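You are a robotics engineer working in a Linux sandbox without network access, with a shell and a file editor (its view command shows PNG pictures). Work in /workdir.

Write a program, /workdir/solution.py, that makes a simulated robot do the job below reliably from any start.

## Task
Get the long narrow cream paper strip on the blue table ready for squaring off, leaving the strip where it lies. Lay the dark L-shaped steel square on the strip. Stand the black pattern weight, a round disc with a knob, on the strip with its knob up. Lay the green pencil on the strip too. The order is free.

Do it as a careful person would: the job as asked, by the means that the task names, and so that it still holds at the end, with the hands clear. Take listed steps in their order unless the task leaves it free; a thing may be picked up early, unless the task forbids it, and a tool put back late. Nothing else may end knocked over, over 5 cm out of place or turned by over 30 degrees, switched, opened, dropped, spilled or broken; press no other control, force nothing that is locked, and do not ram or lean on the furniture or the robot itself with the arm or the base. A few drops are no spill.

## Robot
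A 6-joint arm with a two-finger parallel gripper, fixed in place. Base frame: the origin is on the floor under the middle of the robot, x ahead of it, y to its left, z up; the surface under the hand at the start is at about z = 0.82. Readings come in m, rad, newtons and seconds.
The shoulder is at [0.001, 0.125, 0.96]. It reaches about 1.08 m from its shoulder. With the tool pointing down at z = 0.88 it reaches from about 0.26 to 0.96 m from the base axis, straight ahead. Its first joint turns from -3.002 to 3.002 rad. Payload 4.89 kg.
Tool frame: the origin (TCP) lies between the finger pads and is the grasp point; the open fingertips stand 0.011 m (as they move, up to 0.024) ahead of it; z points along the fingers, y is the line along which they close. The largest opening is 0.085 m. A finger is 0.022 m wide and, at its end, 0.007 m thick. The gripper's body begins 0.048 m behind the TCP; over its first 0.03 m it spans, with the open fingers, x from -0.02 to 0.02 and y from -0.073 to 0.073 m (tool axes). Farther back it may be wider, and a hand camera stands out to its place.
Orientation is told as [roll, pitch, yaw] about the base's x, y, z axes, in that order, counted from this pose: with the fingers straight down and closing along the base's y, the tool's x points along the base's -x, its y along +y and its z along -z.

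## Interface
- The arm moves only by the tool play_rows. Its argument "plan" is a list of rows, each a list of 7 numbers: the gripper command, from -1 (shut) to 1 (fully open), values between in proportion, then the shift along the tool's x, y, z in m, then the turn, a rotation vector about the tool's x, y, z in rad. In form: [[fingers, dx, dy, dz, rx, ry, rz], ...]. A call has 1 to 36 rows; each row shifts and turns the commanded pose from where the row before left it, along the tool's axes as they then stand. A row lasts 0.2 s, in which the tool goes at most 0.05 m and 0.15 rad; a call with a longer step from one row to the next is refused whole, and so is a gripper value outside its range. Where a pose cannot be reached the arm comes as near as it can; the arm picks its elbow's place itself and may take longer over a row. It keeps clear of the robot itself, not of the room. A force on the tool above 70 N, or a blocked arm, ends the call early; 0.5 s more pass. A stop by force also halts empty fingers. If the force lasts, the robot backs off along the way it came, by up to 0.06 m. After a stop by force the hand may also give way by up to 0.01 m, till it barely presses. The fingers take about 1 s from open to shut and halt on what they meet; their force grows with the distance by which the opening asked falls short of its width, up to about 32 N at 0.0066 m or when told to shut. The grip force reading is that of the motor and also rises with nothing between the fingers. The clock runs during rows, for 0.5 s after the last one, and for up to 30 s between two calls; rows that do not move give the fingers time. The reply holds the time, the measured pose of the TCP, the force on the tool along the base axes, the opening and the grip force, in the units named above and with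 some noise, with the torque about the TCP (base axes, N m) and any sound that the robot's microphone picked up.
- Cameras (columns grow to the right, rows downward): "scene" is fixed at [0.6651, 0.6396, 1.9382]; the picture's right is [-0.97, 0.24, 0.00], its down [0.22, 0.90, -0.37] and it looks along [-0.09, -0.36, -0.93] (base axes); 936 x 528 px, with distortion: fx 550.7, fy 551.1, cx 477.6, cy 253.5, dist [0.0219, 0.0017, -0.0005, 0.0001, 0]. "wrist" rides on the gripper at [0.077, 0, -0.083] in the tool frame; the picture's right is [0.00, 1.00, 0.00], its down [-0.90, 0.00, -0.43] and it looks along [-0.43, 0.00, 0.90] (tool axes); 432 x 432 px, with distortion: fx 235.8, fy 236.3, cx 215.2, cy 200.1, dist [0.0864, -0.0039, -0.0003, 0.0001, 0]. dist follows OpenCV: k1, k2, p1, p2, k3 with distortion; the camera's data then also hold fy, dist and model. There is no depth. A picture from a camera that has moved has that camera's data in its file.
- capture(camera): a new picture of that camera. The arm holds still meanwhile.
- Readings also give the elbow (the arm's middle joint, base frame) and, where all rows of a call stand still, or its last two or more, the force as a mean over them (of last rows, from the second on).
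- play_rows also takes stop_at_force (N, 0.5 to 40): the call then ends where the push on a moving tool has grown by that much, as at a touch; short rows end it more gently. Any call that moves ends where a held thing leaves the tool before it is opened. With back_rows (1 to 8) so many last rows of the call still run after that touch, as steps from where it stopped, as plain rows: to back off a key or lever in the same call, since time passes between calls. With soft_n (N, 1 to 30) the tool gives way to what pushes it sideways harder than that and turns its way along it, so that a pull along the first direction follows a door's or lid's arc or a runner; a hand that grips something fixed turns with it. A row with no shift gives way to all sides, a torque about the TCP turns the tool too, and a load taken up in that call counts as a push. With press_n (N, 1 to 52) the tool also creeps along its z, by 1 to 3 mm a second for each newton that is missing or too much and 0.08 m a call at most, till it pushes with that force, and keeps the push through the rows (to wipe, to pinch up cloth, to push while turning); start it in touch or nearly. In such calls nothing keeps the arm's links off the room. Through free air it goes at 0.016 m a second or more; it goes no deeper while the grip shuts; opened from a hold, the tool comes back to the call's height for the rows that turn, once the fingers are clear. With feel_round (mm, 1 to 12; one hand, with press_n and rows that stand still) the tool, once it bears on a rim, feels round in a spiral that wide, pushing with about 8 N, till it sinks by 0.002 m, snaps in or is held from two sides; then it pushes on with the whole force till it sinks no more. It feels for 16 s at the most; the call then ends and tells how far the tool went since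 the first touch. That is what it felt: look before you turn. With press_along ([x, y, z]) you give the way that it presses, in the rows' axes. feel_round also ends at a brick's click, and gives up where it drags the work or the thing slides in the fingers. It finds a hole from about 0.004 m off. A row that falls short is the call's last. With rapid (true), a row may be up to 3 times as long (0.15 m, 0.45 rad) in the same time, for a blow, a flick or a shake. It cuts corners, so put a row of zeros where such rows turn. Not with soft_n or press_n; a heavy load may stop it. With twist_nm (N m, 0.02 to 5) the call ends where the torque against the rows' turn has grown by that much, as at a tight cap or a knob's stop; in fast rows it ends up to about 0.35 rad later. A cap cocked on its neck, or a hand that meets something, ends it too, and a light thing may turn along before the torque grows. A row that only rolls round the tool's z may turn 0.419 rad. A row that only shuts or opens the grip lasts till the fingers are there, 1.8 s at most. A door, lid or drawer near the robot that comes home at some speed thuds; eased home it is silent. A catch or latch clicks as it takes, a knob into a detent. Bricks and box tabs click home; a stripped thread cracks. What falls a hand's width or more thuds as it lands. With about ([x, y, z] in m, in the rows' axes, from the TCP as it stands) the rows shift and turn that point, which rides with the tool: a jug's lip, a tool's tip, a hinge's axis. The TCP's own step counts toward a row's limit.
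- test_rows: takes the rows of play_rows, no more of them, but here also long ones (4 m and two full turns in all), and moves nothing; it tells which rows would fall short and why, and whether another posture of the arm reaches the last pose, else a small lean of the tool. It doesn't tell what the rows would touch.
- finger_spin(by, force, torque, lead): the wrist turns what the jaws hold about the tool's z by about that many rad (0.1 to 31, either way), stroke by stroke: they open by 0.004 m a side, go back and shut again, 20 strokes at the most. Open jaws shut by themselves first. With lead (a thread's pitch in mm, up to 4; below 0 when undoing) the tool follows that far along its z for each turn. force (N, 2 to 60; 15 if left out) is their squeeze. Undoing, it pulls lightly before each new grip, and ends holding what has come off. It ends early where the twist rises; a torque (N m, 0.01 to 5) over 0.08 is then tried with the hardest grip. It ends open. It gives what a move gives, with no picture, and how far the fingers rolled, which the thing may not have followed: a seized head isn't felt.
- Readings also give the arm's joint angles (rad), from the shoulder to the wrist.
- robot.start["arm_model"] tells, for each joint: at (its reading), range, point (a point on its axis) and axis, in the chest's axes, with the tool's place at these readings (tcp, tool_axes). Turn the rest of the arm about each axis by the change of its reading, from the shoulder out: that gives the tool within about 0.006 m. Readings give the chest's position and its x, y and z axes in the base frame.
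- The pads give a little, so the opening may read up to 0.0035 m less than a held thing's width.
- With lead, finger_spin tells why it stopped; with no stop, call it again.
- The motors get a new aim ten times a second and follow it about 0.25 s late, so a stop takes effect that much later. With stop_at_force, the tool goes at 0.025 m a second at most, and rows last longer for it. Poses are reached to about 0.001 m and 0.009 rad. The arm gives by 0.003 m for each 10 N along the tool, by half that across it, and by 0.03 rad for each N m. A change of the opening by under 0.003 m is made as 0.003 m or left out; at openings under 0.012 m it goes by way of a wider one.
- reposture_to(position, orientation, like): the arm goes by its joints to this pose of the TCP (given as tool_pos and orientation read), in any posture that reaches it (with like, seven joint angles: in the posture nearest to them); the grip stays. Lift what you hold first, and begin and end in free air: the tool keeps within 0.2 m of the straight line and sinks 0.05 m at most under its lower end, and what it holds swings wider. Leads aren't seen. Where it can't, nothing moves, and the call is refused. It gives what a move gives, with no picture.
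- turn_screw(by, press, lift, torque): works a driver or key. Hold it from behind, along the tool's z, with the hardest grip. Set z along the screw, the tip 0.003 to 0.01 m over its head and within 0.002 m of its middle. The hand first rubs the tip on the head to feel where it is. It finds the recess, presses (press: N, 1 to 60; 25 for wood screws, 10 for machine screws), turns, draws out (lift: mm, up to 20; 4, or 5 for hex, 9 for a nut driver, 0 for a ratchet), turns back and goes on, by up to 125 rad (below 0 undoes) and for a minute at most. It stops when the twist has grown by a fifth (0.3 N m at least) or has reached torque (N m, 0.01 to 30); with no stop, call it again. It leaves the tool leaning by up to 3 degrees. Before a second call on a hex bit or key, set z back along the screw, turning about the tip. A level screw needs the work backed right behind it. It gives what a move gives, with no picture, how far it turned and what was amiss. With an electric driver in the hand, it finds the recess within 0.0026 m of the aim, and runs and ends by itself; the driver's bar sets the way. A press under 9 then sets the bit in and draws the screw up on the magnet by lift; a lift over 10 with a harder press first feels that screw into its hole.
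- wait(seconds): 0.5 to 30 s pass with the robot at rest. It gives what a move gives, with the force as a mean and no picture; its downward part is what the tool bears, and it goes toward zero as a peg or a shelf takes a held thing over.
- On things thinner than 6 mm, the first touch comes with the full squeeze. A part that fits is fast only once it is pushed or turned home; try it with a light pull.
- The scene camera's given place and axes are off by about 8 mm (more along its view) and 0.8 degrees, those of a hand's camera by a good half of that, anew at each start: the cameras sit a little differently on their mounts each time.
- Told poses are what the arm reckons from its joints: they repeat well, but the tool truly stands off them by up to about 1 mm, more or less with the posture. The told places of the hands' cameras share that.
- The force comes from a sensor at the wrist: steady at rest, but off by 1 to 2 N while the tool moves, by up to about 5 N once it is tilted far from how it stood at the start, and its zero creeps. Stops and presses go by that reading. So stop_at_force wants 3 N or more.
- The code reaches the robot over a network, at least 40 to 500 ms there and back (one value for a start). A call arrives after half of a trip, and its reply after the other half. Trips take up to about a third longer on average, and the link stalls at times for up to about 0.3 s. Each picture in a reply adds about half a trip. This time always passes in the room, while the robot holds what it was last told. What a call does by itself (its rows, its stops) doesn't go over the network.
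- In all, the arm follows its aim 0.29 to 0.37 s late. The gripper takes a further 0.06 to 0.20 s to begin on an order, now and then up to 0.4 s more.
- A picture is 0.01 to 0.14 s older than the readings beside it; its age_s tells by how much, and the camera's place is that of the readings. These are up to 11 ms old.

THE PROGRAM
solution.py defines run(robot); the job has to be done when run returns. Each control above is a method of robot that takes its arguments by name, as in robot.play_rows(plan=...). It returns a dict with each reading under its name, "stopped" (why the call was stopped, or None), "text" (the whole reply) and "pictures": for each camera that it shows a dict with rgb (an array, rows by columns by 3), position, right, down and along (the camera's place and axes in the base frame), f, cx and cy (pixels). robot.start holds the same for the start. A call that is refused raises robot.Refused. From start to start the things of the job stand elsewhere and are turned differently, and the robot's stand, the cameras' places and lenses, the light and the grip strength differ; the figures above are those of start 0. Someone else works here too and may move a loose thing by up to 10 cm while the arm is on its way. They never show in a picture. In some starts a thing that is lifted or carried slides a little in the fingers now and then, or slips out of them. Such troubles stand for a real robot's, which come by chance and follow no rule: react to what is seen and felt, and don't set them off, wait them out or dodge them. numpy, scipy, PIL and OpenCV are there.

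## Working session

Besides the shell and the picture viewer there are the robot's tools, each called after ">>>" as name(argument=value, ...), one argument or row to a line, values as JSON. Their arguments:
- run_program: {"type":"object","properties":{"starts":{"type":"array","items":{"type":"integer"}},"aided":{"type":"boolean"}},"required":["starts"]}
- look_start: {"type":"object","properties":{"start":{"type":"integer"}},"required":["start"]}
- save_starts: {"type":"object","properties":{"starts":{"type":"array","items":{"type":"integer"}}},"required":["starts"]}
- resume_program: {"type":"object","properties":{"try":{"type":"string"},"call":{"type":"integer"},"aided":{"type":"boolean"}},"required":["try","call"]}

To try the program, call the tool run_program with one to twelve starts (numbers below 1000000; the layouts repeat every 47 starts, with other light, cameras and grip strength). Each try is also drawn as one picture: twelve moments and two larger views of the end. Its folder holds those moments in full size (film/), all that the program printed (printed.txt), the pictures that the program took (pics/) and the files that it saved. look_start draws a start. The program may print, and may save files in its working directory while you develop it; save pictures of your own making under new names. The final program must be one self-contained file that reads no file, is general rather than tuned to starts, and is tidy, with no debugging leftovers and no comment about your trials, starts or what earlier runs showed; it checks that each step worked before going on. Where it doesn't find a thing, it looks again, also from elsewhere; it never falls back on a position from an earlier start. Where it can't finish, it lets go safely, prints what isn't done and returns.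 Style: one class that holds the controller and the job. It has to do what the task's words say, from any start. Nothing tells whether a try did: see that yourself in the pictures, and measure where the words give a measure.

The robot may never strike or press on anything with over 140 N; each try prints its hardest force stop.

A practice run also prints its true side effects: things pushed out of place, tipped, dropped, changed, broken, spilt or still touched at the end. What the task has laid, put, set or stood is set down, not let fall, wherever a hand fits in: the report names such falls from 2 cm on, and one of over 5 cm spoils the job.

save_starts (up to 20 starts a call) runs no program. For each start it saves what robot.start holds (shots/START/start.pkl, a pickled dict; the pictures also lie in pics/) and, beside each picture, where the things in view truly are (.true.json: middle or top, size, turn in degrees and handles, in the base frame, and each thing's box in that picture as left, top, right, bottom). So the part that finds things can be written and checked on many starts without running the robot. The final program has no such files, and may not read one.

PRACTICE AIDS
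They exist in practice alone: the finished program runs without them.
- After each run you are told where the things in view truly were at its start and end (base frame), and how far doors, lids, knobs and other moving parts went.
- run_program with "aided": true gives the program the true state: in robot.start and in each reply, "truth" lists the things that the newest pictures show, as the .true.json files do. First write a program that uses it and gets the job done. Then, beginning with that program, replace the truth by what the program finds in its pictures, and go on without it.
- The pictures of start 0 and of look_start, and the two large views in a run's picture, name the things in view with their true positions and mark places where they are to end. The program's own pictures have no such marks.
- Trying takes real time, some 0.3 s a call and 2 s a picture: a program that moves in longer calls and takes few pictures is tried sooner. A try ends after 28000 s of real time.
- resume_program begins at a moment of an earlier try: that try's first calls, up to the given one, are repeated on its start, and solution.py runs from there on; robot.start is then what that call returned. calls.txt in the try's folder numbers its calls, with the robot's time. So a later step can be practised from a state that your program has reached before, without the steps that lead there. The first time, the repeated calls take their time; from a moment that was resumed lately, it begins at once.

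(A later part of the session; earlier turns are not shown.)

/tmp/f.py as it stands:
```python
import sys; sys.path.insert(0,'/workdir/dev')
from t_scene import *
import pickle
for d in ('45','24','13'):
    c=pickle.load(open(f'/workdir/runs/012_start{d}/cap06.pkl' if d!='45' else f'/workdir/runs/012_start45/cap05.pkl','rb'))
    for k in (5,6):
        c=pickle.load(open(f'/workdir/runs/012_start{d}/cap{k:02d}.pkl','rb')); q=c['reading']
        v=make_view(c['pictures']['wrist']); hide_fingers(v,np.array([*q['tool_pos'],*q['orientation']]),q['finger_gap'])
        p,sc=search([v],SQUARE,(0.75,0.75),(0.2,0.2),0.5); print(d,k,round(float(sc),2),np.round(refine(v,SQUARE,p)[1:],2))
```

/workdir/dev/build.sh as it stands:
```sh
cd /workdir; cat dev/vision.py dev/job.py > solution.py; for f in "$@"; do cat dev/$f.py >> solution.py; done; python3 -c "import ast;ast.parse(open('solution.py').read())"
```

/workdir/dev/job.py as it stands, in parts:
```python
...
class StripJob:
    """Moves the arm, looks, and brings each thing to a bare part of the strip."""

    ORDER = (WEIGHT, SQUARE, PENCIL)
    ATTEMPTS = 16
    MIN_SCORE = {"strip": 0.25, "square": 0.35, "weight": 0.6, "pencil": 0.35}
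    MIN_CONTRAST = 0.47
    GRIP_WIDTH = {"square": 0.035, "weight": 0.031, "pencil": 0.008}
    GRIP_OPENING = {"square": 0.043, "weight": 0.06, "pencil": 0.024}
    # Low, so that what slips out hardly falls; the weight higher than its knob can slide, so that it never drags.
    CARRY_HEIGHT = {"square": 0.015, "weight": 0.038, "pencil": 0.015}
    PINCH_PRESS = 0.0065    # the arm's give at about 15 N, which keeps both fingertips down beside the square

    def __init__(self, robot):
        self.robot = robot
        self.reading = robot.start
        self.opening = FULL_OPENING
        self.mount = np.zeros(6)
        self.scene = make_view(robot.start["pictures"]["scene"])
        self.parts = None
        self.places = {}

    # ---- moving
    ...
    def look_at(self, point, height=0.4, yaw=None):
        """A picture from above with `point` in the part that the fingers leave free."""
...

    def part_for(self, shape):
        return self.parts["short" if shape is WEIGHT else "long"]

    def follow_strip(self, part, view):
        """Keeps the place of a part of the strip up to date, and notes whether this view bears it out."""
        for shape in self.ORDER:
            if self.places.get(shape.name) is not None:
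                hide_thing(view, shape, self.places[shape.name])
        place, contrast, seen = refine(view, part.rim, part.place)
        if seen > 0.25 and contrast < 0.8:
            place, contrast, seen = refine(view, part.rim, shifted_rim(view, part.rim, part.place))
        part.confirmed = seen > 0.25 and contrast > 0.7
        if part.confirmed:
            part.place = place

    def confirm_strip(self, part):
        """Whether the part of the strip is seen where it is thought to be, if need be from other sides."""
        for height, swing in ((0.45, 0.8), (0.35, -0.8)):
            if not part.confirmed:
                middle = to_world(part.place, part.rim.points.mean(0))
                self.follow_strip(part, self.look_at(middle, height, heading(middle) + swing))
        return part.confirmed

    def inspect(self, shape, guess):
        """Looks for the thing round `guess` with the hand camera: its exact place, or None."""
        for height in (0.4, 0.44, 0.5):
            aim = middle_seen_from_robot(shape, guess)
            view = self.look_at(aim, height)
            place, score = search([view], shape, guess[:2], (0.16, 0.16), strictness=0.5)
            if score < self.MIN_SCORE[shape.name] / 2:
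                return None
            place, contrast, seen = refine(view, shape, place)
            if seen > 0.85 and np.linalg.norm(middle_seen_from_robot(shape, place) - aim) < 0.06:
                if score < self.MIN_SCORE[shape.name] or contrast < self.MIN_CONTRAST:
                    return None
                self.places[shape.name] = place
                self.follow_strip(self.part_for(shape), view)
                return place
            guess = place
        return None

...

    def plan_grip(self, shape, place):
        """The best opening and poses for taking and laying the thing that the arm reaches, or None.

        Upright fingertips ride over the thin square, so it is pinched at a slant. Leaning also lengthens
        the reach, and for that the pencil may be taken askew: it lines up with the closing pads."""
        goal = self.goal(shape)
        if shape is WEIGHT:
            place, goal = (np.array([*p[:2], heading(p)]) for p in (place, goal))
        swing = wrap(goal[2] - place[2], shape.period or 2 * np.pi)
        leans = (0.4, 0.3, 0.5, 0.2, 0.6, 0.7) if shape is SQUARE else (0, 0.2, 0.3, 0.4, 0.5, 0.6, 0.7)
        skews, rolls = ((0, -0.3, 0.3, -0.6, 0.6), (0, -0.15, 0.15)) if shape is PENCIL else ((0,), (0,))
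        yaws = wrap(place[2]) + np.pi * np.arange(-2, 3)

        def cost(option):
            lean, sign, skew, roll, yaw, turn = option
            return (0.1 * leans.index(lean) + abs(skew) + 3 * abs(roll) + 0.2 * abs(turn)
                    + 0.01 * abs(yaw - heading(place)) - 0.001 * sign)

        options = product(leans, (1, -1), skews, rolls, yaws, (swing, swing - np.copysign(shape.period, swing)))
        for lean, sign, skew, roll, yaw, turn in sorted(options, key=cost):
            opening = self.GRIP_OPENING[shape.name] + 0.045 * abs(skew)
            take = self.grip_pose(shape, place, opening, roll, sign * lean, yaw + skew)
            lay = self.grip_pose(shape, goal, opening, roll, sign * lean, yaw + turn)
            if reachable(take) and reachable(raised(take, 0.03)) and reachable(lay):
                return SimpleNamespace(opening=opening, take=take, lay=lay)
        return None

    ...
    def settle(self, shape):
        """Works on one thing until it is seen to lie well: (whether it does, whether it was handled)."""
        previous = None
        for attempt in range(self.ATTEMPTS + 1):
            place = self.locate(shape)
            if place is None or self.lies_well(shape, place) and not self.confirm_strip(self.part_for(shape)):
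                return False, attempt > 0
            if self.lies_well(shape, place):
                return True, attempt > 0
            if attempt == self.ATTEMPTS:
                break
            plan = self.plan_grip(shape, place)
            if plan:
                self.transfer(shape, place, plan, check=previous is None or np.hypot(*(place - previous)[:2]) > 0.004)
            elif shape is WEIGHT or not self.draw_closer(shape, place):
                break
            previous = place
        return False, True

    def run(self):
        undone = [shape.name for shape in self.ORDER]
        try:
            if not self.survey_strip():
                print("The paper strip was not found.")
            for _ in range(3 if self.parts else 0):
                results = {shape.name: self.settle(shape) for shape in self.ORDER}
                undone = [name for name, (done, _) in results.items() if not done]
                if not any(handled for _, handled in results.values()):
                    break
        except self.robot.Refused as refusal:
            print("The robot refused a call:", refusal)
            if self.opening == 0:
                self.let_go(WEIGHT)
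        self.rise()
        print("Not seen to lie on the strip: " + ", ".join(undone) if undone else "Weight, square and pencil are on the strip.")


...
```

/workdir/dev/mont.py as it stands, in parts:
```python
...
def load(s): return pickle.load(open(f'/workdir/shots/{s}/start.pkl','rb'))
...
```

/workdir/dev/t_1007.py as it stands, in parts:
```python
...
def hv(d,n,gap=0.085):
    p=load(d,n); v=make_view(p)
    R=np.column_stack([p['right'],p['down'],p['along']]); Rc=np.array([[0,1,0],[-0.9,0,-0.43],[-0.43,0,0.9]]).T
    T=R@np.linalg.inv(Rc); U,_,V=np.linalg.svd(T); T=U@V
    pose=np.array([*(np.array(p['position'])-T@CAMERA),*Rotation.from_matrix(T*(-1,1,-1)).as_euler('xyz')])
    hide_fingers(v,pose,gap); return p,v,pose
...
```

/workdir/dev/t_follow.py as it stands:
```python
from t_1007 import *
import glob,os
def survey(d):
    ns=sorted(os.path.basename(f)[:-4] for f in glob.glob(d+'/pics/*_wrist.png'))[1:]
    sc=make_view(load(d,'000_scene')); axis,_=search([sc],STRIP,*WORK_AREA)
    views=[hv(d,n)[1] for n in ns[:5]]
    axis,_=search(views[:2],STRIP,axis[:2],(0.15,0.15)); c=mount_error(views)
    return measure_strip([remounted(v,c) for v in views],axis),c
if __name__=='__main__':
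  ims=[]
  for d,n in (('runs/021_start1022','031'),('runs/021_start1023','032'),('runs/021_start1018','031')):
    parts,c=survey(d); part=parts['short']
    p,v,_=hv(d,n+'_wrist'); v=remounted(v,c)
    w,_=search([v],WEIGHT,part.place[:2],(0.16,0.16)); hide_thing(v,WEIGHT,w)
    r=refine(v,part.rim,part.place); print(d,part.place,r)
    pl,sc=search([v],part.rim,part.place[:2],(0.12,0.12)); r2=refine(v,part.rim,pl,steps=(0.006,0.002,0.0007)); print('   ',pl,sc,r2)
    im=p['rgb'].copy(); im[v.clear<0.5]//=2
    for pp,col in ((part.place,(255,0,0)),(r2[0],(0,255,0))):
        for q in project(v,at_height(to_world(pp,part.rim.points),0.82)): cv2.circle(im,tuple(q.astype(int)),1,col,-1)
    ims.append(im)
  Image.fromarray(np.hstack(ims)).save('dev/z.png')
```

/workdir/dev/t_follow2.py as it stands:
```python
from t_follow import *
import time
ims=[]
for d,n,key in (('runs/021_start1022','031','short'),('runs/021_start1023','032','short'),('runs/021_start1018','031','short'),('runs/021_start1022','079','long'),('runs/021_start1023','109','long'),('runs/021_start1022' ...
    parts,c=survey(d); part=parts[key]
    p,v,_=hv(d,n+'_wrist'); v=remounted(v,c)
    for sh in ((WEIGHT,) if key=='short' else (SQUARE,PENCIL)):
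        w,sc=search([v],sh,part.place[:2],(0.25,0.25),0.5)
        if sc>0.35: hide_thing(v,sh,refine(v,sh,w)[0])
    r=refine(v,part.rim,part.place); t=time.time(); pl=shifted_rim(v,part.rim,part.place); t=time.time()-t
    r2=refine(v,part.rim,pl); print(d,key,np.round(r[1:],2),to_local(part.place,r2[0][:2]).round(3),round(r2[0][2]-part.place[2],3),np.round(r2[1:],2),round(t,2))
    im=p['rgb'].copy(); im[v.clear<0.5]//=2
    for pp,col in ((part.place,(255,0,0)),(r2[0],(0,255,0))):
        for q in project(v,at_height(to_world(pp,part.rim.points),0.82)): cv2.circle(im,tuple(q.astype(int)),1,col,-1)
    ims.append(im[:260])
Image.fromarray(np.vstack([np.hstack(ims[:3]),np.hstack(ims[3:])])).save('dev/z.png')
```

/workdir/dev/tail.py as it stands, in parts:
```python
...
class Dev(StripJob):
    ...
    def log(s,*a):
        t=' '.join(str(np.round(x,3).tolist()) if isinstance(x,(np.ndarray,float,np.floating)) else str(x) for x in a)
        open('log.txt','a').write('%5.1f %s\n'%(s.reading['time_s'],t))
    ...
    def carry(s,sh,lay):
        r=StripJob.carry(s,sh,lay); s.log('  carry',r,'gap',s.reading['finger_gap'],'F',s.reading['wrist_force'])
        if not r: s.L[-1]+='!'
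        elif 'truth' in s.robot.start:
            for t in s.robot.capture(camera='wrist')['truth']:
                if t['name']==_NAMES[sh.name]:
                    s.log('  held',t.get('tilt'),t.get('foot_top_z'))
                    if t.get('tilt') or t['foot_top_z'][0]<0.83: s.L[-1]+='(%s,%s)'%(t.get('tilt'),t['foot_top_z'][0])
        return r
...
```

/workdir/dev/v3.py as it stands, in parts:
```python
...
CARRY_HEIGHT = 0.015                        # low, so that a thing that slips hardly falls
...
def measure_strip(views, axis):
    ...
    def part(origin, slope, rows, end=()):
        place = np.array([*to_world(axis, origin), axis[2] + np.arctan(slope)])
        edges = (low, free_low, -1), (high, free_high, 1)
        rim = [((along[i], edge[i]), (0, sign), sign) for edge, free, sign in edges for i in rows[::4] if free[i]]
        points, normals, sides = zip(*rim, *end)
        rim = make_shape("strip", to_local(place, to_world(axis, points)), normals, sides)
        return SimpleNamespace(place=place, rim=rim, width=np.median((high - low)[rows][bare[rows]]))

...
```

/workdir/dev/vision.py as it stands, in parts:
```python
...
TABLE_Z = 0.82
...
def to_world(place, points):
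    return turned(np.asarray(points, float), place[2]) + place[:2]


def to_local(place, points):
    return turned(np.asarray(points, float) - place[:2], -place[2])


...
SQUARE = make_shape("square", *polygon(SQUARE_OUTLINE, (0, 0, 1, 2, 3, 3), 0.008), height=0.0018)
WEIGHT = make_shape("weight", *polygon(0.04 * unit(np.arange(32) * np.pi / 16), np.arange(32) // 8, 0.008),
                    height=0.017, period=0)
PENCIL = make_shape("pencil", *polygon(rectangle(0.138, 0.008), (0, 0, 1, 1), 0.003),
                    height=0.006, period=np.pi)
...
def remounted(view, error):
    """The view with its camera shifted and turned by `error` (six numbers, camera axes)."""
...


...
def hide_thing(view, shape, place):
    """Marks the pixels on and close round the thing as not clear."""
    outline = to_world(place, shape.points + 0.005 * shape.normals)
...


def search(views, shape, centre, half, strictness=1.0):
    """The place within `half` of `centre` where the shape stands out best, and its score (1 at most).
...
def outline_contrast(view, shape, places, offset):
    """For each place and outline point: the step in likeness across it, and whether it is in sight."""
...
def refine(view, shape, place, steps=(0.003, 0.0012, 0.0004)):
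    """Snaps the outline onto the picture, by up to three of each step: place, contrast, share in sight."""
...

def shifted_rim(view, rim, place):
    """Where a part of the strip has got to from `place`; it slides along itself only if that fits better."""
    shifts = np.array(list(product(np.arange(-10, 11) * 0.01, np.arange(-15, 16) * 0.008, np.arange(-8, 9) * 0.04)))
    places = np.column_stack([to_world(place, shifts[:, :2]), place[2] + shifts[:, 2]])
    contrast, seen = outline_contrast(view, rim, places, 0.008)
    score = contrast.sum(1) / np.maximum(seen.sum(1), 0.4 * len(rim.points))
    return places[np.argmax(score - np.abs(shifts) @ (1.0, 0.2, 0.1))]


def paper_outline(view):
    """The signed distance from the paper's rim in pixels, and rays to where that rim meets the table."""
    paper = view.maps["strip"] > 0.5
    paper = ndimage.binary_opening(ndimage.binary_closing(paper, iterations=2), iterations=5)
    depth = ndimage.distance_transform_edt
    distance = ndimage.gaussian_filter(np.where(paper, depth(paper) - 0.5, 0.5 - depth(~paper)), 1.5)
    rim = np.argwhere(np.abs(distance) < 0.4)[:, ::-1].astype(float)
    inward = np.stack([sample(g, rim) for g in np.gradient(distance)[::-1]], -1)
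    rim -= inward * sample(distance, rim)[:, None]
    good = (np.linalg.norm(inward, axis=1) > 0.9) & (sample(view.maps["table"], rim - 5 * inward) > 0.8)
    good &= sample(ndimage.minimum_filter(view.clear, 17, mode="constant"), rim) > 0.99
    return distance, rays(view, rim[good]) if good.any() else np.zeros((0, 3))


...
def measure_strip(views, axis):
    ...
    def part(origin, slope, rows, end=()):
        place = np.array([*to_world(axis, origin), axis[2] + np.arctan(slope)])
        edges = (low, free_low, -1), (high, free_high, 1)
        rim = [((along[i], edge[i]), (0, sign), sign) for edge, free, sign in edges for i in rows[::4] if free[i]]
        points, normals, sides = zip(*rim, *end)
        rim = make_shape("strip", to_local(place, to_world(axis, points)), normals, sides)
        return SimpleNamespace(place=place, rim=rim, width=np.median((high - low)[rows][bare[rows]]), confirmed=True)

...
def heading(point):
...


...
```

View /workdir/dev/z.png

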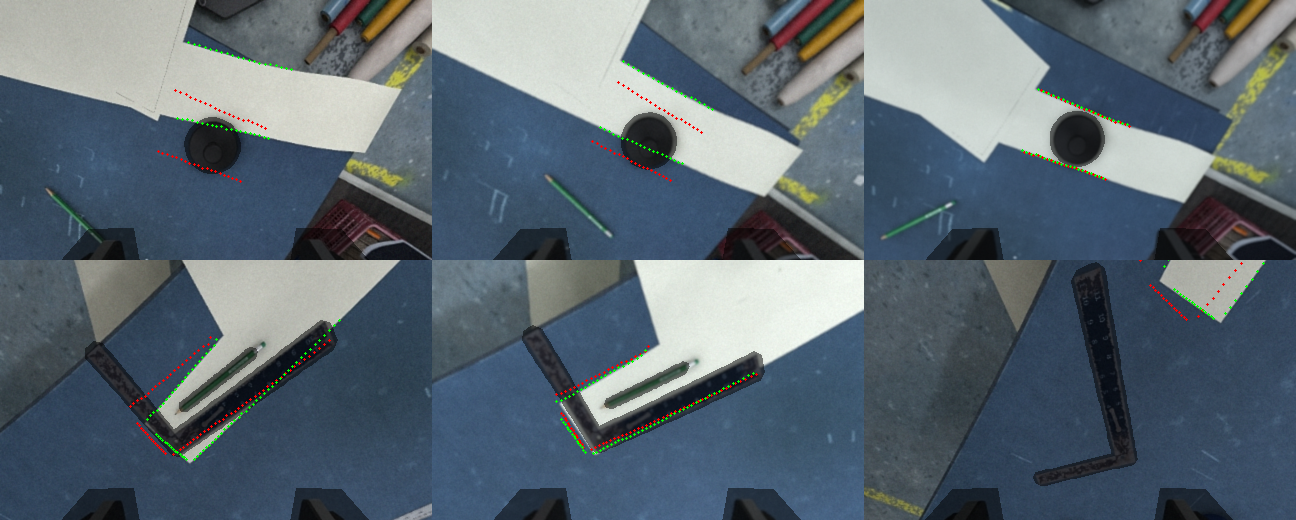

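```bash
cd /workdir && python3 - <<'EOF'
v=open('dev/vision.py').read()
old=v[v.index("def shifted_rim("):v.index("def paper_outline(")]
v=v.replace(old,'''def fit_rim(view, rim, place, steps):
    """Like `refine`, for a part of the strip that things may partly hide, by up to nine of each step.

    It stays put, above all along its own length, unless it fits better elsewhere."""
    pixel = np.linalg.norm(view.position - [*place[:2], TABLE_Z]) / view.matrix[0, 0]
    grid = np.array(list(product(range(-9, 10), repeat=3)))
    for step in steps:
        places = np.column_stack([to_world(place, grid[:, :2] * step), place[2] + grid[:, 2] * 3 * step])
        contrast, seen = outline_contrast(view, rim, places, max(0.75 * step, 2 * pixel))
        contrast = contrast.sum(1) / np.maximum(seen.sum(1), 0.3 * len(rim.points))
        best = np.argmax(contrast - np.abs(grid) @ (0.012, 0.004, 0.004))
        place = places[best]
    return place, contrast[best], seen[best].mean()


''')
open('dev/vision.py','w').write(v)
j=open('dev/job.py').read()
j=j.replace('''        place, contrast, seen = refine(view, part.rim, part.place)
        if seen > 0.25 and contrast < 0.8:
            place, contrast, seen = refine(view, part.rim, shifted_rim(view, part.rim, part.place))
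        part.confirmed = seen > 0.25 and contrast > 0.7
        if part.confirmed:
            part.place = place
''','''        part.confirmed = False
        if outline_contrast(view, part.rim, part.place[None], 0.004)[1].mean() < 0.3:
            return
        for steps in ((0.001,), (0.012, 0.002)):
            place, contrast, seen = fit_rim(view, part.rim, part.place, steps)
            if seen > 0.3 and contrast > 0.8:
                part.place, part.confirmed = place, True
                return
''')
j=j.replace('''        print("Not seen to lie on the strip: " + ", ".join(undone) if undone else "Weight, square and pencil are on the strip.")''','''        print(f"Not done: laying the {', '.join(undone)} on the strip." if undone else "All three are on the strip.")''')
open('dev/job.py','w').write(j)
t=open('dev/t_follow2.py').read()
t=t.replace("r=refine(v,part.rim,part.place); t=time.time(); pl=shifted_rim(v,part.rim,part.place); t=time.time()-t","r=fit_rim(v,part.rim,part.place,(0.001,)); t=time.time(); r2=fit_rim(v,part.rim,part.place,(0.012,0.002)); t=time.time()-t").replace("r2=refine(v,part.rim,pl); ","")
open('dev/t_follow2.py','w').write(t)
EOF
sh dev/build.sh; awk 'length>120{print FILENAME": "FNR": "length}' solution.py; python3 dev/t_follow2.py
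cat > dev/t_follow3.py <<'EOF'
from t_follow import *
from multiprocessing import Pool
def one(d):
    parts,c=survey(d); ns=sorted(os.path.basename(f)[:-4] for f in glob.glob(d+'/pics/*_wrist.png'))[-3:]; out=[]
    for n,key in zip(ns,('short','long','long')):
        part=parts[key]; p,v,_=hv(d,n); v=remounted(v,c)
        for sh in ((WEIGHT,) if key=='short' else (SQUARE,PENCIL)):
            w,sc=search([v],sh,to_world(part.place,part.rim.points.mean(0)),(0.15,0.15),0.5)
            if sc>0.35: hide_thing(v,sh,refine(v,sh,w)[0])
        s0=outline_contrast(v,part.rim,part.place[None],0.004)[1].mean()
        r=fit_rim(v,part.rim,part.place,(0.001,))
        out.append('%.2f %s %.2f %.2f'%(s0,np.round(to_local(part.place,r[0][:2])*1000).astype(int),r[1],r[2]))
    return d[-4:]+' '+' | '.join(out)
with Pool(6) as P: print('\n'.join(P.map(one,sorted(glob.glob('runs/021*')+glob.glob('runs/020_start100[2-6]')))))
EOF
python3 dev/t_follow3.py
```

```text
runs/021_start1022 short [0.  0.8] [-0.     0.074] 0.126 [0.94 0.78] 0.16
runs/021_start1023 short [0.   0.82] [0.    0.032] 0.054 [1.   0.68] 0.16
runs/021_start1018 short [0.99 0.82] [ 0. -0.] -0.006 [0.99 0.82] 0.17
runs/021_start1022 long [0.28 0.28] [ 0.025 -0.032] 0.15 [1.   0.46] 0.34
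runs/021_start1023 long [0.96 0.3 ] [ 0.03  -0.012] 0.072 [0.96 0.3 ] 0.36
runs/021_start1022 long [0.36 0.3 ] [ 0.018 -0.028] 0.018 [0.88 0.3 ] 0.28
1002 0.78 [0 0] 1.00 0.88 | 0.42 [ 0 -1] 1.00 0.42 | 0.42 [ 0 -1] 0.99 0.42
1003 0.80 [0 0] 1.00 0.80 | 0.42 [ 0 -1] 0.99 0.42 | 0.42 [ 0 -1] 1.00 0.42
1004 0.75 [0 0] 1.00 0.82 | 0.42 [-1 -1] 0.99 0.42 | 0.42 [ 0 -1] 0.98 0.42
1005 0.78 [0 0] 1.00 0.78 | 0.42 [0 0] 1.00 0.42 | 0.42 [0 0] 1.00 0.42
1006 0.80 [0 0] 1.00 0.80 | 0.42 [ 0 -1] 0.98 0.42 | 0.42 [ 0 -1] 0.97 0.42
1007 0.78 [0 0] 1.00 0.82 | 0.42 [ 0 -2] 0.99 0.42 | 0.42 [ 0 -2] 0.98 0.42
1015 0.80 [0 0] 1.00 0.82 | 0.39 [0 0] 1.00 0.42 | 0.30 [0 0] 1.00 0.32
1017 0.78 [0 0] 1.00 0.80 | 0.41 [-2  0] 1.00 0.41 | 0.41 [-1  0] 1.00 0.41
1018 0.80 [0 0] 0.99 0.80 | 0.42 [-1 -1] 0.98 0.43 | 0.42 [-2 -1] 0.98 0.43
1019 0.75 [0 0] 1.00 0.75 | 0.42 [ 0 -1] 0.98 0.42 | 0.42 [ 0 -1] 0.99 0.42
1020 0.82 [0 7] 1.00 0.78 | 0.42 [0 7] 0.99 0.42 | 0.42 [1 7] 0.99 0.42
1021 0.82 [0 0] 1.00 0.82 | 0.42 [0 0] 0.99 0.42 | 0.42 [0 0] 0.99 0.42
1022 0.80 [0 0] 0.00 0.80 | 0.42 [ 2 -9] 0.28 0.25 | 0.42 [ 2 -9] 0.29 0.22
1023 0.80 [0 0] 0.00 0.82 | 0.42 [ 6 -6] 0.96 0.30 | 0.42 [ 6 -6] 0.94 0.32
1024 0.82 [0 0] 1.00 0.82 | 0.42 [-1 -1] 0.99 0.42 | 0.42 [-1 -1] 0.99 0.42
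1025 0.78 [0 0] 1.00 0.78 | 0.42 [-1 -4] 1.00 0.42 | 0.42 [ 0 -4] 0.99 0.42
1026 0.80 [0 1] 0.99 0.88 | 0.42 [0 0] 1.00 0.42 | 0.42 [0 0] 1.00 0.42
```

```bash
cd /workdir && python3 - <<'EOF'
v=open('dev/vision.py').read()
v=v.replace('''        contrast = contrast.sum(1) / np.maximum(seen.sum(1), 0.3 * len(rim.points))
        best = np.argmax(contrast - np.abs(grid) @ (0.012, 0.004, 0.004))
        place = places[best]
    return place, contrast[best], seen[best].mean()
''','''        best = np.argmax(np.where(seen, contrast, 0.6).mean(1) - np.abs(grid) @ (0.012, 0.002, 0.002))
        place = places[best]
    return place, contrast[best].sum() / max(seen[best].sum(), 1), seen[best].mean()
''')
open('dev/vision.py','w').write(v)
j=open('dev/job.py').read()
j=j.replace("[1].mean() < 0.3:","[1].mean() < 0.25:").replace("if seen > 0.3 and contrast > 0.8:","if seen > 0.25 and contrast > 0.8:")
open('dev/job.py','w').write(j)
EOF
sh dev/build.sh; python3 dev/t_follow2.py; python3 dev/t_follow3.py
```

```text
runs/021_start1022 short [0.   0.75] [-0.     0.074] 0.126 [0.94 0.78] 0.16
runs/021_start1023 short [0.   0.75] [0.    0.032] 0.072 [1.  0.7] 0.33
runs/021_start1018 short [0.98 0.85] [0.108 0.004] 0.03 [0.89 1.  ] 0.17
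runs/021_start1022 long [0.36 0.24] [ 0.023 -0.032] 0.15 [1.   0.47] 0.35
runs/021_start1023 long [0.96 0.3 ] [ 0.006 -0.006] 0.018 [0.95 0.3 ] 0.4
runs/021_start1022 long [0.02 0.3 ] [ 0.018 -0.028] 0.018 [0.88 0.3 ] 0.28
1002 0.78 [0 0] 1.00 0.88 | 0.42 [ 0 -1] 1.00 0.42 | 0.42 [ 0 -1] 0.99 0.42
1003 0.80 [0 1] 0.99 0.82 | 0.42 [ 0 -1] 0.99 0.42 | 0.42 [ 0 -1] 1.00 0.42
1004 0.75 [0 0] 1.00 0.82 | 0.42 [ 0 -2] 0.97 0.42 | 0.42 [ 0 -1] 0.98 0.42
1005 0.78 [0 1] 1.00 0.80 | 0.42 [0 0] 1.00 0.42 | 0.42 [0 0] 1.00 0.42
1006 0.80 [0 0] 1.00 0.80 | 0.42 [ 0 -1] 0.97 0.42 | 0.42 [ 0 -1] 0.97 0.42
1007 0.78 [0 0] 1.00 0.82 | 0.42 [ 0 -2] 0.99 0.42 | 0.42 [ 0 -2] 0.98 0.42
1015 0.80 [0 0] 1.00 0.82 | 0.39 [0 0] 1.00 0.42 | 0.30 [-1  0] 1.00 0.42
1017 0.78 [0 0] 1.00 0.80 | 0.41 [-1  0] 0.98 0.41 | 0.41 [-1  0] 1.00 0.41
1018 0.80 [0 1] 0.97 0.88 | 0.42 [-1 -1] 0.98 0.43 | 0.42 [-1 -1] 0.97 0.42
1019 0.75 [0 0] 1.00 0.78 | 0.42 [ 0 -1] 0.98 0.42 | 0.42 [ 0 -1] 0.99 0.42
1020 0.82 [0 8] 1.00 0.85 | 0.42 [0 6] 0.97 0.42 | 0.42 [0 7] 0.97 0.42
1021 0.82 [0 0] 1.00 0.82 | 0.42 [0 0] 0.99 0.42 | 0.42 [0 0] 0.99 0.42
1022 0.80 [0 3] 0.00 0.75 | 0.42 [ 2 -9] 0.35 0.24 | 0.42 [ 2 -9] 0.38 0.22
1023 0.80 [ 0 -6] -0.00 0.75 | 0.42 [ 6 -6] 0.96 0.30 | 0.42 [ 5 -5] 0.83 0.39
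1024 0.82 [0 0] 1.00 0.82 | 0.42 [ 0 -2] 0.96 0.42 | 0.42 [ 0 -1] 0.96 0.42
1025 0.78 [0 0] 0.99 0.80 | 0.42 [ 0 -5] 0.99 0.42 | 0.42 [ 0 -4] 0.99 0.42
1026 0.80 [0 1] 0.99 0.88 | 0.42 [0 0] 1.00 0.42 | 0.42 [0 0] 1.00 0.42
```

View /workdir/dev/z.png

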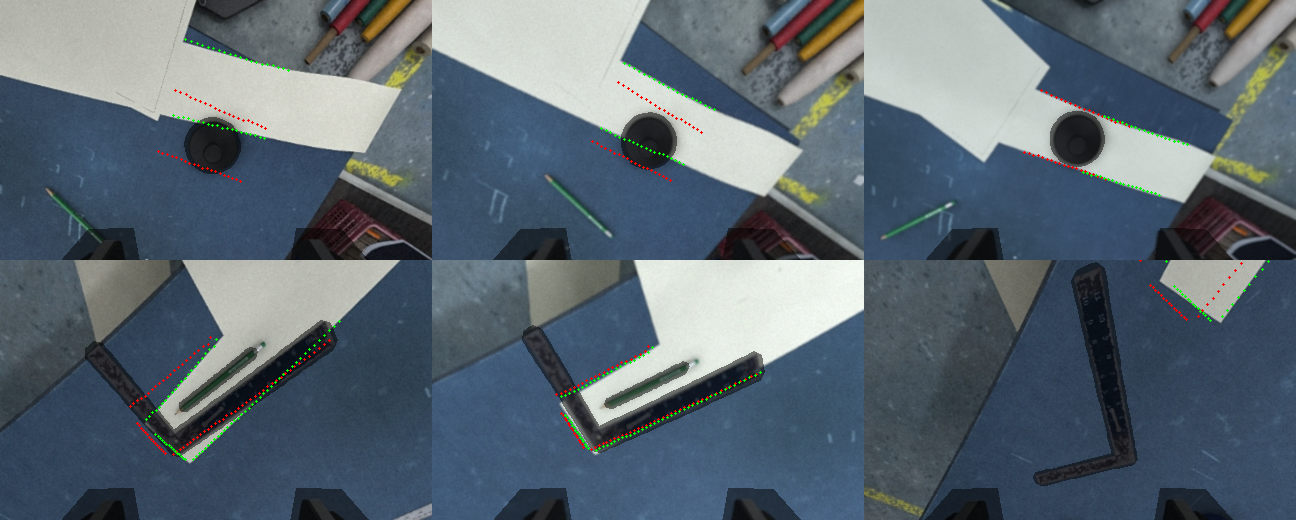

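```bash
cd /workdir && python3 - <<'EOF'
v=open('dev/vision.py').read()
old=v[v.index("def fit_rim("):v.index("def paper_outline(")]
v=v.replace(old,'''def fit_rim(view, rim, place, steps):
    """Like `refine`, by up to nine of each step, for a part of the strip that things may partly hide.

    Only a rim that includes the strip's end can tell a shift along the strip."""
    pixel = np.linalg.norm(view.position - [*place[:2], TABLE_Z]) / view.matrix[0, 0]
    counts = range(-9, 10)
    grid = np.array(list(product(counts if rim.normals[:, 0].any() else [0], counts, counts)))
    for step in steps:
        places = np.column_stack([to_world(place, grid[:, :2] * step), place[2] + grid[:, 2] * 3 * step])
        contrast, seen = outline_contrast(view, rim, places, max(0.75 * step, 2 * pixel))
        best = np.argmax(np.where(seen, contrast, 0.6).mean(1) - np.abs(grid) @ (0.008, 0.002, 0.002))
        place = places[best]
    return place, contrast[best].sum() / max(seen[best].sum(), 1), seen[best].mean()


''')
v=v.replace("width=np.median((high - low)[rows][bare[rows]]), confirmed=True)","width=np.median((high - low)[rows][bare[rows]]))")
open('dev/vision.py','w').write(v)
j=open('dev/job.py').read()
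old=j[j.index("    def part_for("):j.index("    def inspect(")]
j=j.replace(old,'''    def part_for(self, shape):
        return self.parts[self.PART[shape.name]]

    def snap_part(self, part, view, steps):
        """Brings the place of a part of the strip up to date; False if the view does not show its rim."""
        for shape in self.ORDER:
            if self.places.get(shape.name) is not None:
                hide_thing(view, shape, self.places[shape.name])
        place, contrast, seen = fit_rim(view, part.rim, part.place, steps)
        if seen < 0.25 or contrast < 0.8:
            return False
        part.place = place
        return True

    def follow_strip(self, shape):
        """Checks the strip round the thing in the last view, and looks for it anew if it has shifted."""
        if self.snap_part(self.part_for(shape), self.view, (0.001,)):
            return True
        found = {}
        for name, part in self.parts.items():
            middle = to_world(part.place, part.rim.points.mean(0))
            views = (self.look_at(middle, 0.45, heading(middle) + swing) for swing in (0, 0.9, -0.9))
            found[name] = any(self.snap_part(part, view, (0.012, 0.002)) for view in views)
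        return found[self.PART[shape.name]]

''')
j=j.replace('''                self.places[shape.name] = place
                self.follow_strip(self.part_for(shape), view)
                return place
''','''                self.view = view
                return place
''')
j=j.replace('''    ATTEMPTS = 16
''','''    PART = {"weight": "short", "square": "long", "pencil": "long"}
    ATTEMPTS = 16
''')
j=j.replace('''        self.parts = None
        self.places = {}
''','''        self.view = None
        self.parts = None
        self.places = {}
''')
j=j.replace("not self.confirm_strip(self.part_for(shape)):","not self.follow_strip(shape):")
open('dev/job.py','w').write(j)
t=open('dev/tail.py').read()
t=t.replace("if t.get('tilt') or t['foot_top_z'][0]<0.83: s.L[-1]+=","if (t.get('tilt') and sh is not PENCIL) or t['foot_top_z'][0]<0.815+s.CARRY_HEIGHT[sh.name]: s.L[-1]+=")
t=t.replace("    def plan_grip(","    def snap_part(s,part,v,steps):\n        p=part.place; r=StripJob.snap_part(s,part,v,steps); s.log('  snap',r,steps,np.round(to_local(p,part.place[:2])*1000,1))\n        if len(steps)>1 or not r: s.L.append('snap%d%s'%(len(steps),'' if r else '?'))\n        return r\n    def plan_grip(")
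open('dev/tail.py','w').write(t)
EOF
sh dev/build.sh; python3 dev/t_follow2.py; sh dev/build.sh tail
```

```text
runs/021_start1022 short [0.   0.75] [-0.     0.074] 0.126 [0.94 0.78] 0.01
runs/021_start1023 short [0.   0.75] [0.    0.032] 0.072 [1.  0.7] 0.01
runs/021_start1018 short [0.98 0.85] [ 0. -0.] 0.0 [0.98 0.85] 0.01
runs/021_start1022 long [0.36 0.24] [ 0.023 -0.032] 0.15 [1.   0.47] 0.34
runs/021_start1023 long [0.96 0.3 ] [ 0.006 -0.006] 0.018 [0.95 0.3 ] 0.39
runs/021_start1022 long [0.33 0.3 ] [ 0.018 -0.028] 0.018 [0.88 0.3 ] 0.32
```

>>> run_program(
  starts=[1017,1020,1022,1023,1025,1009],
  aided=true,
)

```text
start 1017: the program ran to its end; ended at 184 s after 95 calls; force stops 0; side effects: none; picture: runs/025_start1017/film.png
truly, at the start (base frame, m): steel square middle [0.892, -0.117, 0.821], turned -71.0 degrees; long paper strip middle [0.387, 0.365, 0.821], its own corners [[0.013, 0.64, 0.836], [0.691, 0.004, 0.82], [0.766, 0.079, 0.82], [0.109, 0.685, 0.821]], 100% lying open; black pattern weight middle [0.764, 0.509, 0.847], turned -59.0 degrees; green pencil middle [0.379, 0.564, 0.824], turned 155.0 degrees; pattern sheet middle [0.39, 0.269, 0.82], its own corners [[0.212, 0.414, 0.82], [0.406, 0.041, 0.816], [0.561, 0.12, 0.82], [0.381, 0.5, 0.82]], 100% lying open; pink marking chalk middle [0.459, 0.816, 0.823], turned -45.0 degrees
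truly, at the end (base frame, m): steel square middle [0.578, 0.127, 0.821], turned 136.0 degrees; long paper strip middle [0.387, 0.365, 0.821], its own corners [[0.013, 0.64, 0.836], [0.691, 0.003, 0.82], [0.766, 0.078, 0.82], [0.109, 0.685, 0.821]], 100% lying open; black pattern weight middle [0.216, 0.528, 0.847], turned -35.0 degrees; green pencil middle [0.618, 0.138, 0.824], turned 136.0 degrees; pattern sheet middle [0.39, 0.269, 0.82], its own corners [[0.212, 0.414, 0.82], [0.406, 0.041, 0.816], [0.561, 0.12, 0.82], [0.382, 0.5, 0.82]], 100% lying open
The weight slipped or was stopped on the way.
The square slipped or was stopped on the way.
All three are on the strip.
w! w s! s p(32,0.829)

start 1020: the program ran to its end; ended at 191 s after 105 calls; force stops 0; side effects: none; picture: runs/025_start1020/film.png
truly, at the start (base frame, m): steel square middle [1.003, -0.137, 0.821], turned -114.0 degrees; long paper strip middle [0.422, 0.471, 0.821], its own corners [[0.048, 0.746, 0.836], [0.726, 0.11, 0.82], [0.802, 0.185, 0.82], [0.144, 0.791, 0.821]], 100% lying open; black pattern weight middle [0.751, 0.368, 0.847], turned 30.0 degrees; green pencil middle [0.564, 0.795, 0.824], turned -120.0 degrees; pattern sheet middle [0.425, 0.375, 0.82], its own corners [[0.248, 0.52, 0.82], [0.441, 0.147, 0.816], [0.596, 0.226, 0.82], [0.417, 0.606, 0.82]], 100% lying open
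truly, at the end (base frame, m): steel square middle [0.616, 0.229, 0.821], turned 137.0 degrees; long paper strip middle [0.422, 0.471, 0.821], its own corners [[0.048, 0.746, 0.836], [0.726, 0.11, 0.82], [0.802, 0.185, 0.82], [0.144, 0.791, 0.821]], 100% lying open; black pattern weight middle [0.249, 0.631, 0.847], turned 77.0 degrees; green pencil middle [0.654, 0.251, 0.824], turned -44.0 degrees; pattern sheet middle [0.425, 0.375, 0.82], its own corners [[0.248, 0.52, 0.82], [0.441, 0.147, 0.816], [0.596, 0.226, 0.82], [0.417, 0.606, 0.82]], 100% lying open
The pencil slipped or was stopped on the way.
The pencil slipped or was stopped on the way.
The pencil slipped or was stopped on the way.
All three are on the strip.
w s p! p! p! p

start 1022: the program ran to its end; ended at 149 s after 87 calls; force stops 0; side effects: none; picture: runs/025_start1022/film.png
truly, at the start (base frame, m): steel square middle [0.88, -0.16, 0.821], turned -173.0 degrees; long paper strip middle [0.422, 0.33, 0.821], its own corners [[0.048, 0.605, 0.836], [0.726, -0.031, 0.82], [0.802, 0.044, 0.82], [0.144, 0.649, 0.821]], 100% lying open; black pattern weight middle [0.857, 0.333, 0.847], turned 36.0 degrees; green pencil middle [0.548, 0.524, 0.824], turned -72.0 degrees; pattern sheet middle [0.425, 0.234, 0.82], its own corners [[0.247, 0.379, 0.82], [0.441, 0.006, 0.816], [0.596, 0.085, 0.82], [0.417, 0.465, 0.82]], 100% lying open
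truly, at the end (base frame, m): steel square middle [0.614, 0.092, 0.821], turned 136.0 degrees; long paper strip middle [0.422, 0.33, 0.821], its own corners [[0.048, 0.605, 0.836], [0.726, -0.031, 0.82], [0.801, 0.044, 0.82], [0.144, 0.65, 0.821]], 100% lying open; black pattern weight middle [0.25, 0.493, 0.847], turned 78.0 degrees; green pencil middle [0.655, 0.11, 0.824], turned -44.0 degrees; pattern sheet middle [0.425, 0.234, 0.82], its own corners [[0.247, 0.379, 0.82], [0.441, 0.006, 0.816], [0.596, 0.085, 0.82], [0.417, 0.465, 0.82]], 100% lying open
truly, parts that move: black binder clip arm turns from 0 (shut) to 30 (open) degrees: -0 at the start, -0 to -0 on the way, -0 at the end
The pencil slipped or was stopped on the way.
All three are on the strip.
w? w(3,0.844) s p! p

start 1023: the program ran to its end; ended at 148 s after 67 calls; force stops 0; side effects: none; picture: runs/025_start1023/film.png
truly, at the start (base frame, m): steel square middle [0.93, 0.259, 0.821], turned 50.0 degrees; long paper strip middle [0.387, 0.436, 0.821], its own corners [[0.013, 0.711, 0.836], [0.691, 0.074, 0.82], [0.766, 0.15, 0.82], [0.109, 0.755, 0.821]], 100% lying open; black pattern weight middle [0.529, 0.515, 0.847], turned 168.0 degrees; green pencil middle [0.372, 0.691, 0.824], turned -65.0 degrees; pattern sheet middle [0.39, 0.34, 0.82], its own corners [[0.212, 0.485, 0.82], [0.406, 0.112, 0.816], [0.561, 0.191, 0.82], [0.381, 0.571, 0.82]], 100% lying open
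truly, at the end (base frame, m): steel square middle [0.577, 0.197, 0.821], turned 136.0 degrees; long paper strip middle [0.387, 0.436, 0.821], its own corners [[0.013, 0.711, 0.836], [0.691, 0.074, 0.82], [0.766, 0.15, 0.82], [0.109, 0.756, 0.821]], 100% lying open; black pattern weight middle [0.215, 0.598, 0.847], turned -165.0 degrees; green pencil middle [0.617, 0.216, 0.824], turned -44.0 degrees; pattern sheet middle [0.39, 0.34, 0.82], its own corners [[0.212, 0.485, 0.82], [0.406, 0.112, 0.816], [0.561, 0.191, 0.82], [0.381, 0.571, 0.82]], 100% lying open
truly, parts that move: black binder clip arm turns from 0 (shut) to 30 (open) degrees: -0 at the start, -0 to -0 on the way, -0 at the end; silver binder clip arm turns from 0 (shut) to 30 (open) degrees: -0 at the start, -0 to -0 on the way, -0 at the end
All three are on the strip.
w s p

start 1025: the program ran to its end; ended at 183 s after 93 calls; force stops 0; side effects: none; picture: runs/025_start1025/film.png
truly, at the start (base frame, m): steel square middle [0.957, 0.216, 0.821], turned 30.0 degrees; long paper strip middle [0.422, 0.4, 0.821], its own corners [[0.048, 0.675, 0.836], [0.726, 0.039, 0.82], [0.801, 0.115, 0.82], [0.144, 0.72, 0.821]], 100% lying open; black pattern weight middle [0.878, 0.413, 0.847], turned 4.0 degrees; green pencil middle [0.636, 0.484, 0.824], turned -124.0 degrees; pattern sheet middle [0.425, 0.304, 0.82], its own corners [[0.247, 0.449, 0.82], [0.441, 0.077, 0.816], [0.596, 0.156, 0.82], [0.417, 0.535, 0.82]], 100% lying open
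truly, at the end (base frame, m): steel square middle [0.614, 0.163, 0.821], turned 136.0 degrees; long paper strip middle [0.425, 0.401, 0.821], its own corners [[0.048, 0.673, 0.836], [0.733, 0.043, 0.82], [0.807, 0.119, 0.82], [0.144, 0.718, 0.821]], 100% lying open; black pattern weight middle [0.252, 0.559, 0.847], turned 47.0 degrees; green pencil middle [0.657, 0.18, 0.824], turned -43.0 degrees; pattern sheet middle [0.429, 0.305, 0.82], its own corners [[0.25, 0.449, 0.82], [0.446, 0.077, 0.817], [0.601, 0.157, 0.82], [0.418, 0.536, 0.82]], 100% lying open
truly, parts that move: black binder clip arm turns from 0 (shut) to 30 (open) degrees: -0 at the start, -0 to -0 on the way, -0 at the end; silver binder clip arm turns from 0 (shut) to 30 (open) degrees: -0 at the start, -0 to -0 on the way, -0 at the end
The square slipped or was stopped on the way.
The square slipped or was stopped on the way.
All three are on the strip.
w s! s! s(1,0.833) p

start 1009: the program ran to its end; ended at 154 s after 80 calls; force stops 0; side effects: none; picture: runs/025_start1009/film.png
truly, at the start (base frame, m): steel square middle [1.039, 0.038, 0.821], turned -20.0 degrees; long paper strip middle [0.458, 0.436, 0.821], its own corners [[0.084, 0.711, 0.836], [0.762, 0.074, 0.82], [0.837, 0.15, 0.82], [0.18, 0.755, 0.821]], 100% lying open; black pattern weight middle [0.804, 0.301, 0.847], turned -69.0 degrees; green pencil middle [0.536, 0.734, 0.824], turned 1.0 degrees; pattern sheet middle [0.461, 0.34, 0.82], its own corners [[0.283, 0.485, 0.82], [0.477, 0.112, 0.816], [0.632, 0.191, 0.82], [0.452, 0.571, 0.82]], 100% lying open
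truly, at the end (base frame, m): steel square middle [0.644, 0.204, 0.821], turned 136.0 degrees; long paper strip middle [0.458, 0.435, 0.821], its own corners [[0.084, 0.711, 0.836], [0.762, 0.074, 0.82], [0.837, 0.149, 0.82], [0.18, 0.755, 0.821]], 100% lying open; black pattern weight middle [0.285, 0.596, 0.847], turned -27.0 degrees; green pencil middle [0.686, 0.215, 0.824], turned -43.0 degrees; pattern sheet middle [0.461, 0.339, 0.82], its own corners [[0.283, 0.485, 0.82], [0.477, 0.112, 0.816], [0.632, 0.191, 0.82], [0.452, 0.571, 0.82]], 100% lying open
truly, parts that move: black binder clip arm turns from 0 (shut) to 30 (open) degrees: -0 at the start, -0 to -0 on the way, -0 at the end
The pencil slipped or was stopped on the way.
All three are on the strip.
w(5,0.851) s(1,0.831) p! p
```

```bash
cd /workdir && grep -v -E "search|refine" runs/025_start1025/log.txt | cut -c1-170 | sed -n 8,40p; python3 - <<'EOF'
import pickle,glob
for f in sorted(glob.glob('/workdir/runs/025_start1025/cap*.pkl')):
    c=pickle.load(open(f,'rb')); t=c['truth']
    print(f[-6:-4],t['long paper strip']['own_corners'][1][:2], t.get('steel square',{}).get('centre'),t.get('steel square',{}).get('yaw'))
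EOF
```

```text
 55.5 locate weight cap 7 [0.25, 0.559, 0.0] err [-0.7, -1.0] off [0.0, 2.0] -0.0 True
 55.5   snap True (0.001,) [0.0, -0.0]
 61.9 locate square cap 8 [0.967, 0.123, 0.52] err [0.8, -1.6] off [-244.0, -131.0] -106.6 False
 61.9   plan [0.968, 0.124, 0.844, 0.0, -0.4, 0.52] [0.7, 0.197, 0.844, 0.0, -0.4, 2.381]
 69.9    stop [0.968, 0.124, 0.844, 0.0, -0.4, 0.518] gap 0.044 stopped in row 7: the force on the tool changed by as much as was aske
 74.0   take True dz 1.0 gap 0.035 F [0.2, 0.4, 2.9]
 80.2    stop [0.754, 0.182, 0.861, -0.002, -0.403, 1.857] gap 0.0 stopped in row 20: the held thing left the tool; the commanded pose is
 80.2   carry False gap 0.0 F [-0.9, 0.1, 2.0]
 87.5 locate square cap 10 [0.768, 0.176, 1.704] err [-0.9, -1.2] off [-63.0, -32.0] -38.8 False
 87.5   plan [0.768, 0.175, 0.844, 0.0, 0.4, 1.704] [0.701, 0.195, 0.844, 0.0, 0.4, 2.381]
 97.1    stop [0.769, 0.175, 0.845, 0.003, 0.398, 1.705] gap 0.043 stopped in row 7: the force on the tool changed by as much as was aske
101.0   take True dz 1.6 gap 0.035 F [-2.6, 1.9, 1.5]
104.4    stop [0.722, 0.189, 0.861, 0.002, 0.396, 2.17] gap 0.0 stopped in row 6: the held thing left the tool; the commanded pose is 
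104.4   carry False gap 0.0 F [0.8, 0.5, -1.6]
112.4 locate square cap 12 [0.731, 0.181, 2.018] err [-0.9, -0.6] off [-33.0, -10.0] -20.8 False
112.4   plan [0.731, 0.182, 0.844, 0.0, 0.4, -1.124] [0.7, 0.197, 0.844, 0.0, 0.4, -0.761]
122.1    stop [0.732, 0.182, 0.845, 0.0, 0.398, -1.12] gap 0.043 stopped in row 6: the force on the tool changed by as much as was aske
126.1   take True dz 1.7 gap 0.035 F [-1.4, -0.2, 4.5]
129.5   carry True gap 0.035 F [-0.8, 0.4, -0.4]
129.5   held 1 [0.833, 0.838]
132.3    stop [0.7, 0.197, 0.846, 0.002, 0.398, -0.761] gap 0.035 stopped in row 10: the force on the tool changed by as much as was ask
139.7 locate square cap 14 [0.701, 0.198, 2.381] err [0.0, -1.5] off [1.0, -2.0] 0.0 True
139.7   snap True (0.001,) [-1.0, -6.0]
143.9 locate pencil cap 15 [0.636, 0.482, 0.972] err [1.3, 1.3] off [223.0, -203.0] -80.9 False
143.9   plan [0.636, 0.482, 0.844, 0.0, 0.0, 0.972] [0.659, 0.181, 0.844, 0.0, 0.0, 2.384]
152.2    stop [0.637, 0.482, 0.844, -0.002, 0.003, 0.97] gap 0.024 stopped in row 7: the force on the tool changed by as much as was aske
154.9   take True dz 1.6 gap 0.008 F [-0.2, -0.1, 0.2]
161.7   carry True gap 0.007 F [-0.1, 0.2, -0.4]
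161.7   held 36 [0.831, 0.842]
164.4    stop [0.659, 0.18, 0.848, -0.004, 0.002, 2.382] gap 0.007 stopped in row 9: the force on the tool changed by as much as was aske
172.9 locate pencil cap 17 [0.659, 0.179, 2.378] err [2.1, 0.3] off [-2.0, 2.0] -0.3 True
172.9   snap True (0.001,) [0.0, -0.0]
177.2 locate weight cap 18 [0.252, 0.558, 0.0] err [-1.0, -0.9] off [-2.0, 2.0] -0.0 True
00 [0.726, 0.039] [0.957, 0.216, 0.821] 30.0
01 [0.726, 0.039] [0.957, 0.216, 0.821] 30.0
02 [0.726, 0.039] [0.957, 0.216, 0.821] 30.0
03 [0.726, 0.039] [0.957, 0.216, 0.821] 30.0
04 [0.726, 0.039] [0.957, 0.216, 0.821] 30.0
05 [0.726, 0.039] [0.957, 0.216, 0.821] 30.0
06 [0.726, 0.039] [0.957, 0.216, 0.821] 30.0
07 [0.726, 0.039] [0.957, 0.216, 0.821] 30.0
08 [0.726, 0.039] [0.957, 0.216, 0.821] 30.0
09 [0.726, 0.039] [0.957, 0.216, 0.821] 30.0
10 [0.726, 0.039] [0.678, 0.203, 0.821] 98.0
11 [0.726, 0.039] [0.678, 0.203, 0.821] 98.0
12 [0.73, 0.041] [0.638, 0.179, 0.821] 116.0
13 [0.73, 0.041] [0.638, 0.179, 0.821] 116.0
14 [0.733, 0.043] [0.614, 0.163, 0.821] 136.0
15 [0.733, 0.043] [0.614, 0.163, 0.821] 136.0
16 [0.733, 0.043] [0.614, 0.163, 0.821] 136.0
17 [0.733, 0.043] [0.614, 0.163, 0.821] 136.0
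18 [0.733, 0.043] [0.614, 0.163, 0.821] 136.0
19 [0.733, 0.043] [0.614, 0.163, 0.821] 136.0
20 [0.733, 0.043] [0.614, 0.163, 0.821] 136.0
```

```bash
cd /workdir && sh dev/build.sh && cp solution.py dev/v4.py && awk 'length>120{print FILENAME": "FNR": "length}' solution.py; cat > dev/check.py <<'EOF'
import sys,re,numpy as np
# usage: paste nothing; reads the true end states that were copied into a text file
EOF
rm dev/check.py; tail -32 solution.py
```

```text
            if self.lies_well(shape, place):
                return True, attempt > 0
            if attempt == self.ATTEMPTS:
                break
            plan = self.plan_grip(shape, place)
            if plan:
                self.transfer(shape, place, plan, check=previous is None or np.hypot(*(place - previous)[:2]) > 0.004)
            elif shape is WEIGHT or not self.draw_closer(shape, place):
                break
            previous = place
        return False, True

    def run(self):
        undone = [shape.name for shape in self.ORDER]
        try:
            if not self.survey_strip():
                print("The paper strip was not found.")
            for _ in range(3 if self.parts else 0):
                results = {shape.name: self.settle(shape) for shape in self.ORDER}
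                undone = [name for name, (done, _) in results.items() if not done]
                if not any(handled for _, handled in results.values()):
                    break
        except self.robot.Refused as refusal:
            print("The robot refused a call:", refusal)
            if self.opening == 0:
                self.let_go(WEIGHT)
        self.rise()
        print(f"Not done: laying the {', '.join(undone)} on the strip." if undone else "All three are on the strip.")


def run(robot):
    StripJob(robot).run()
```

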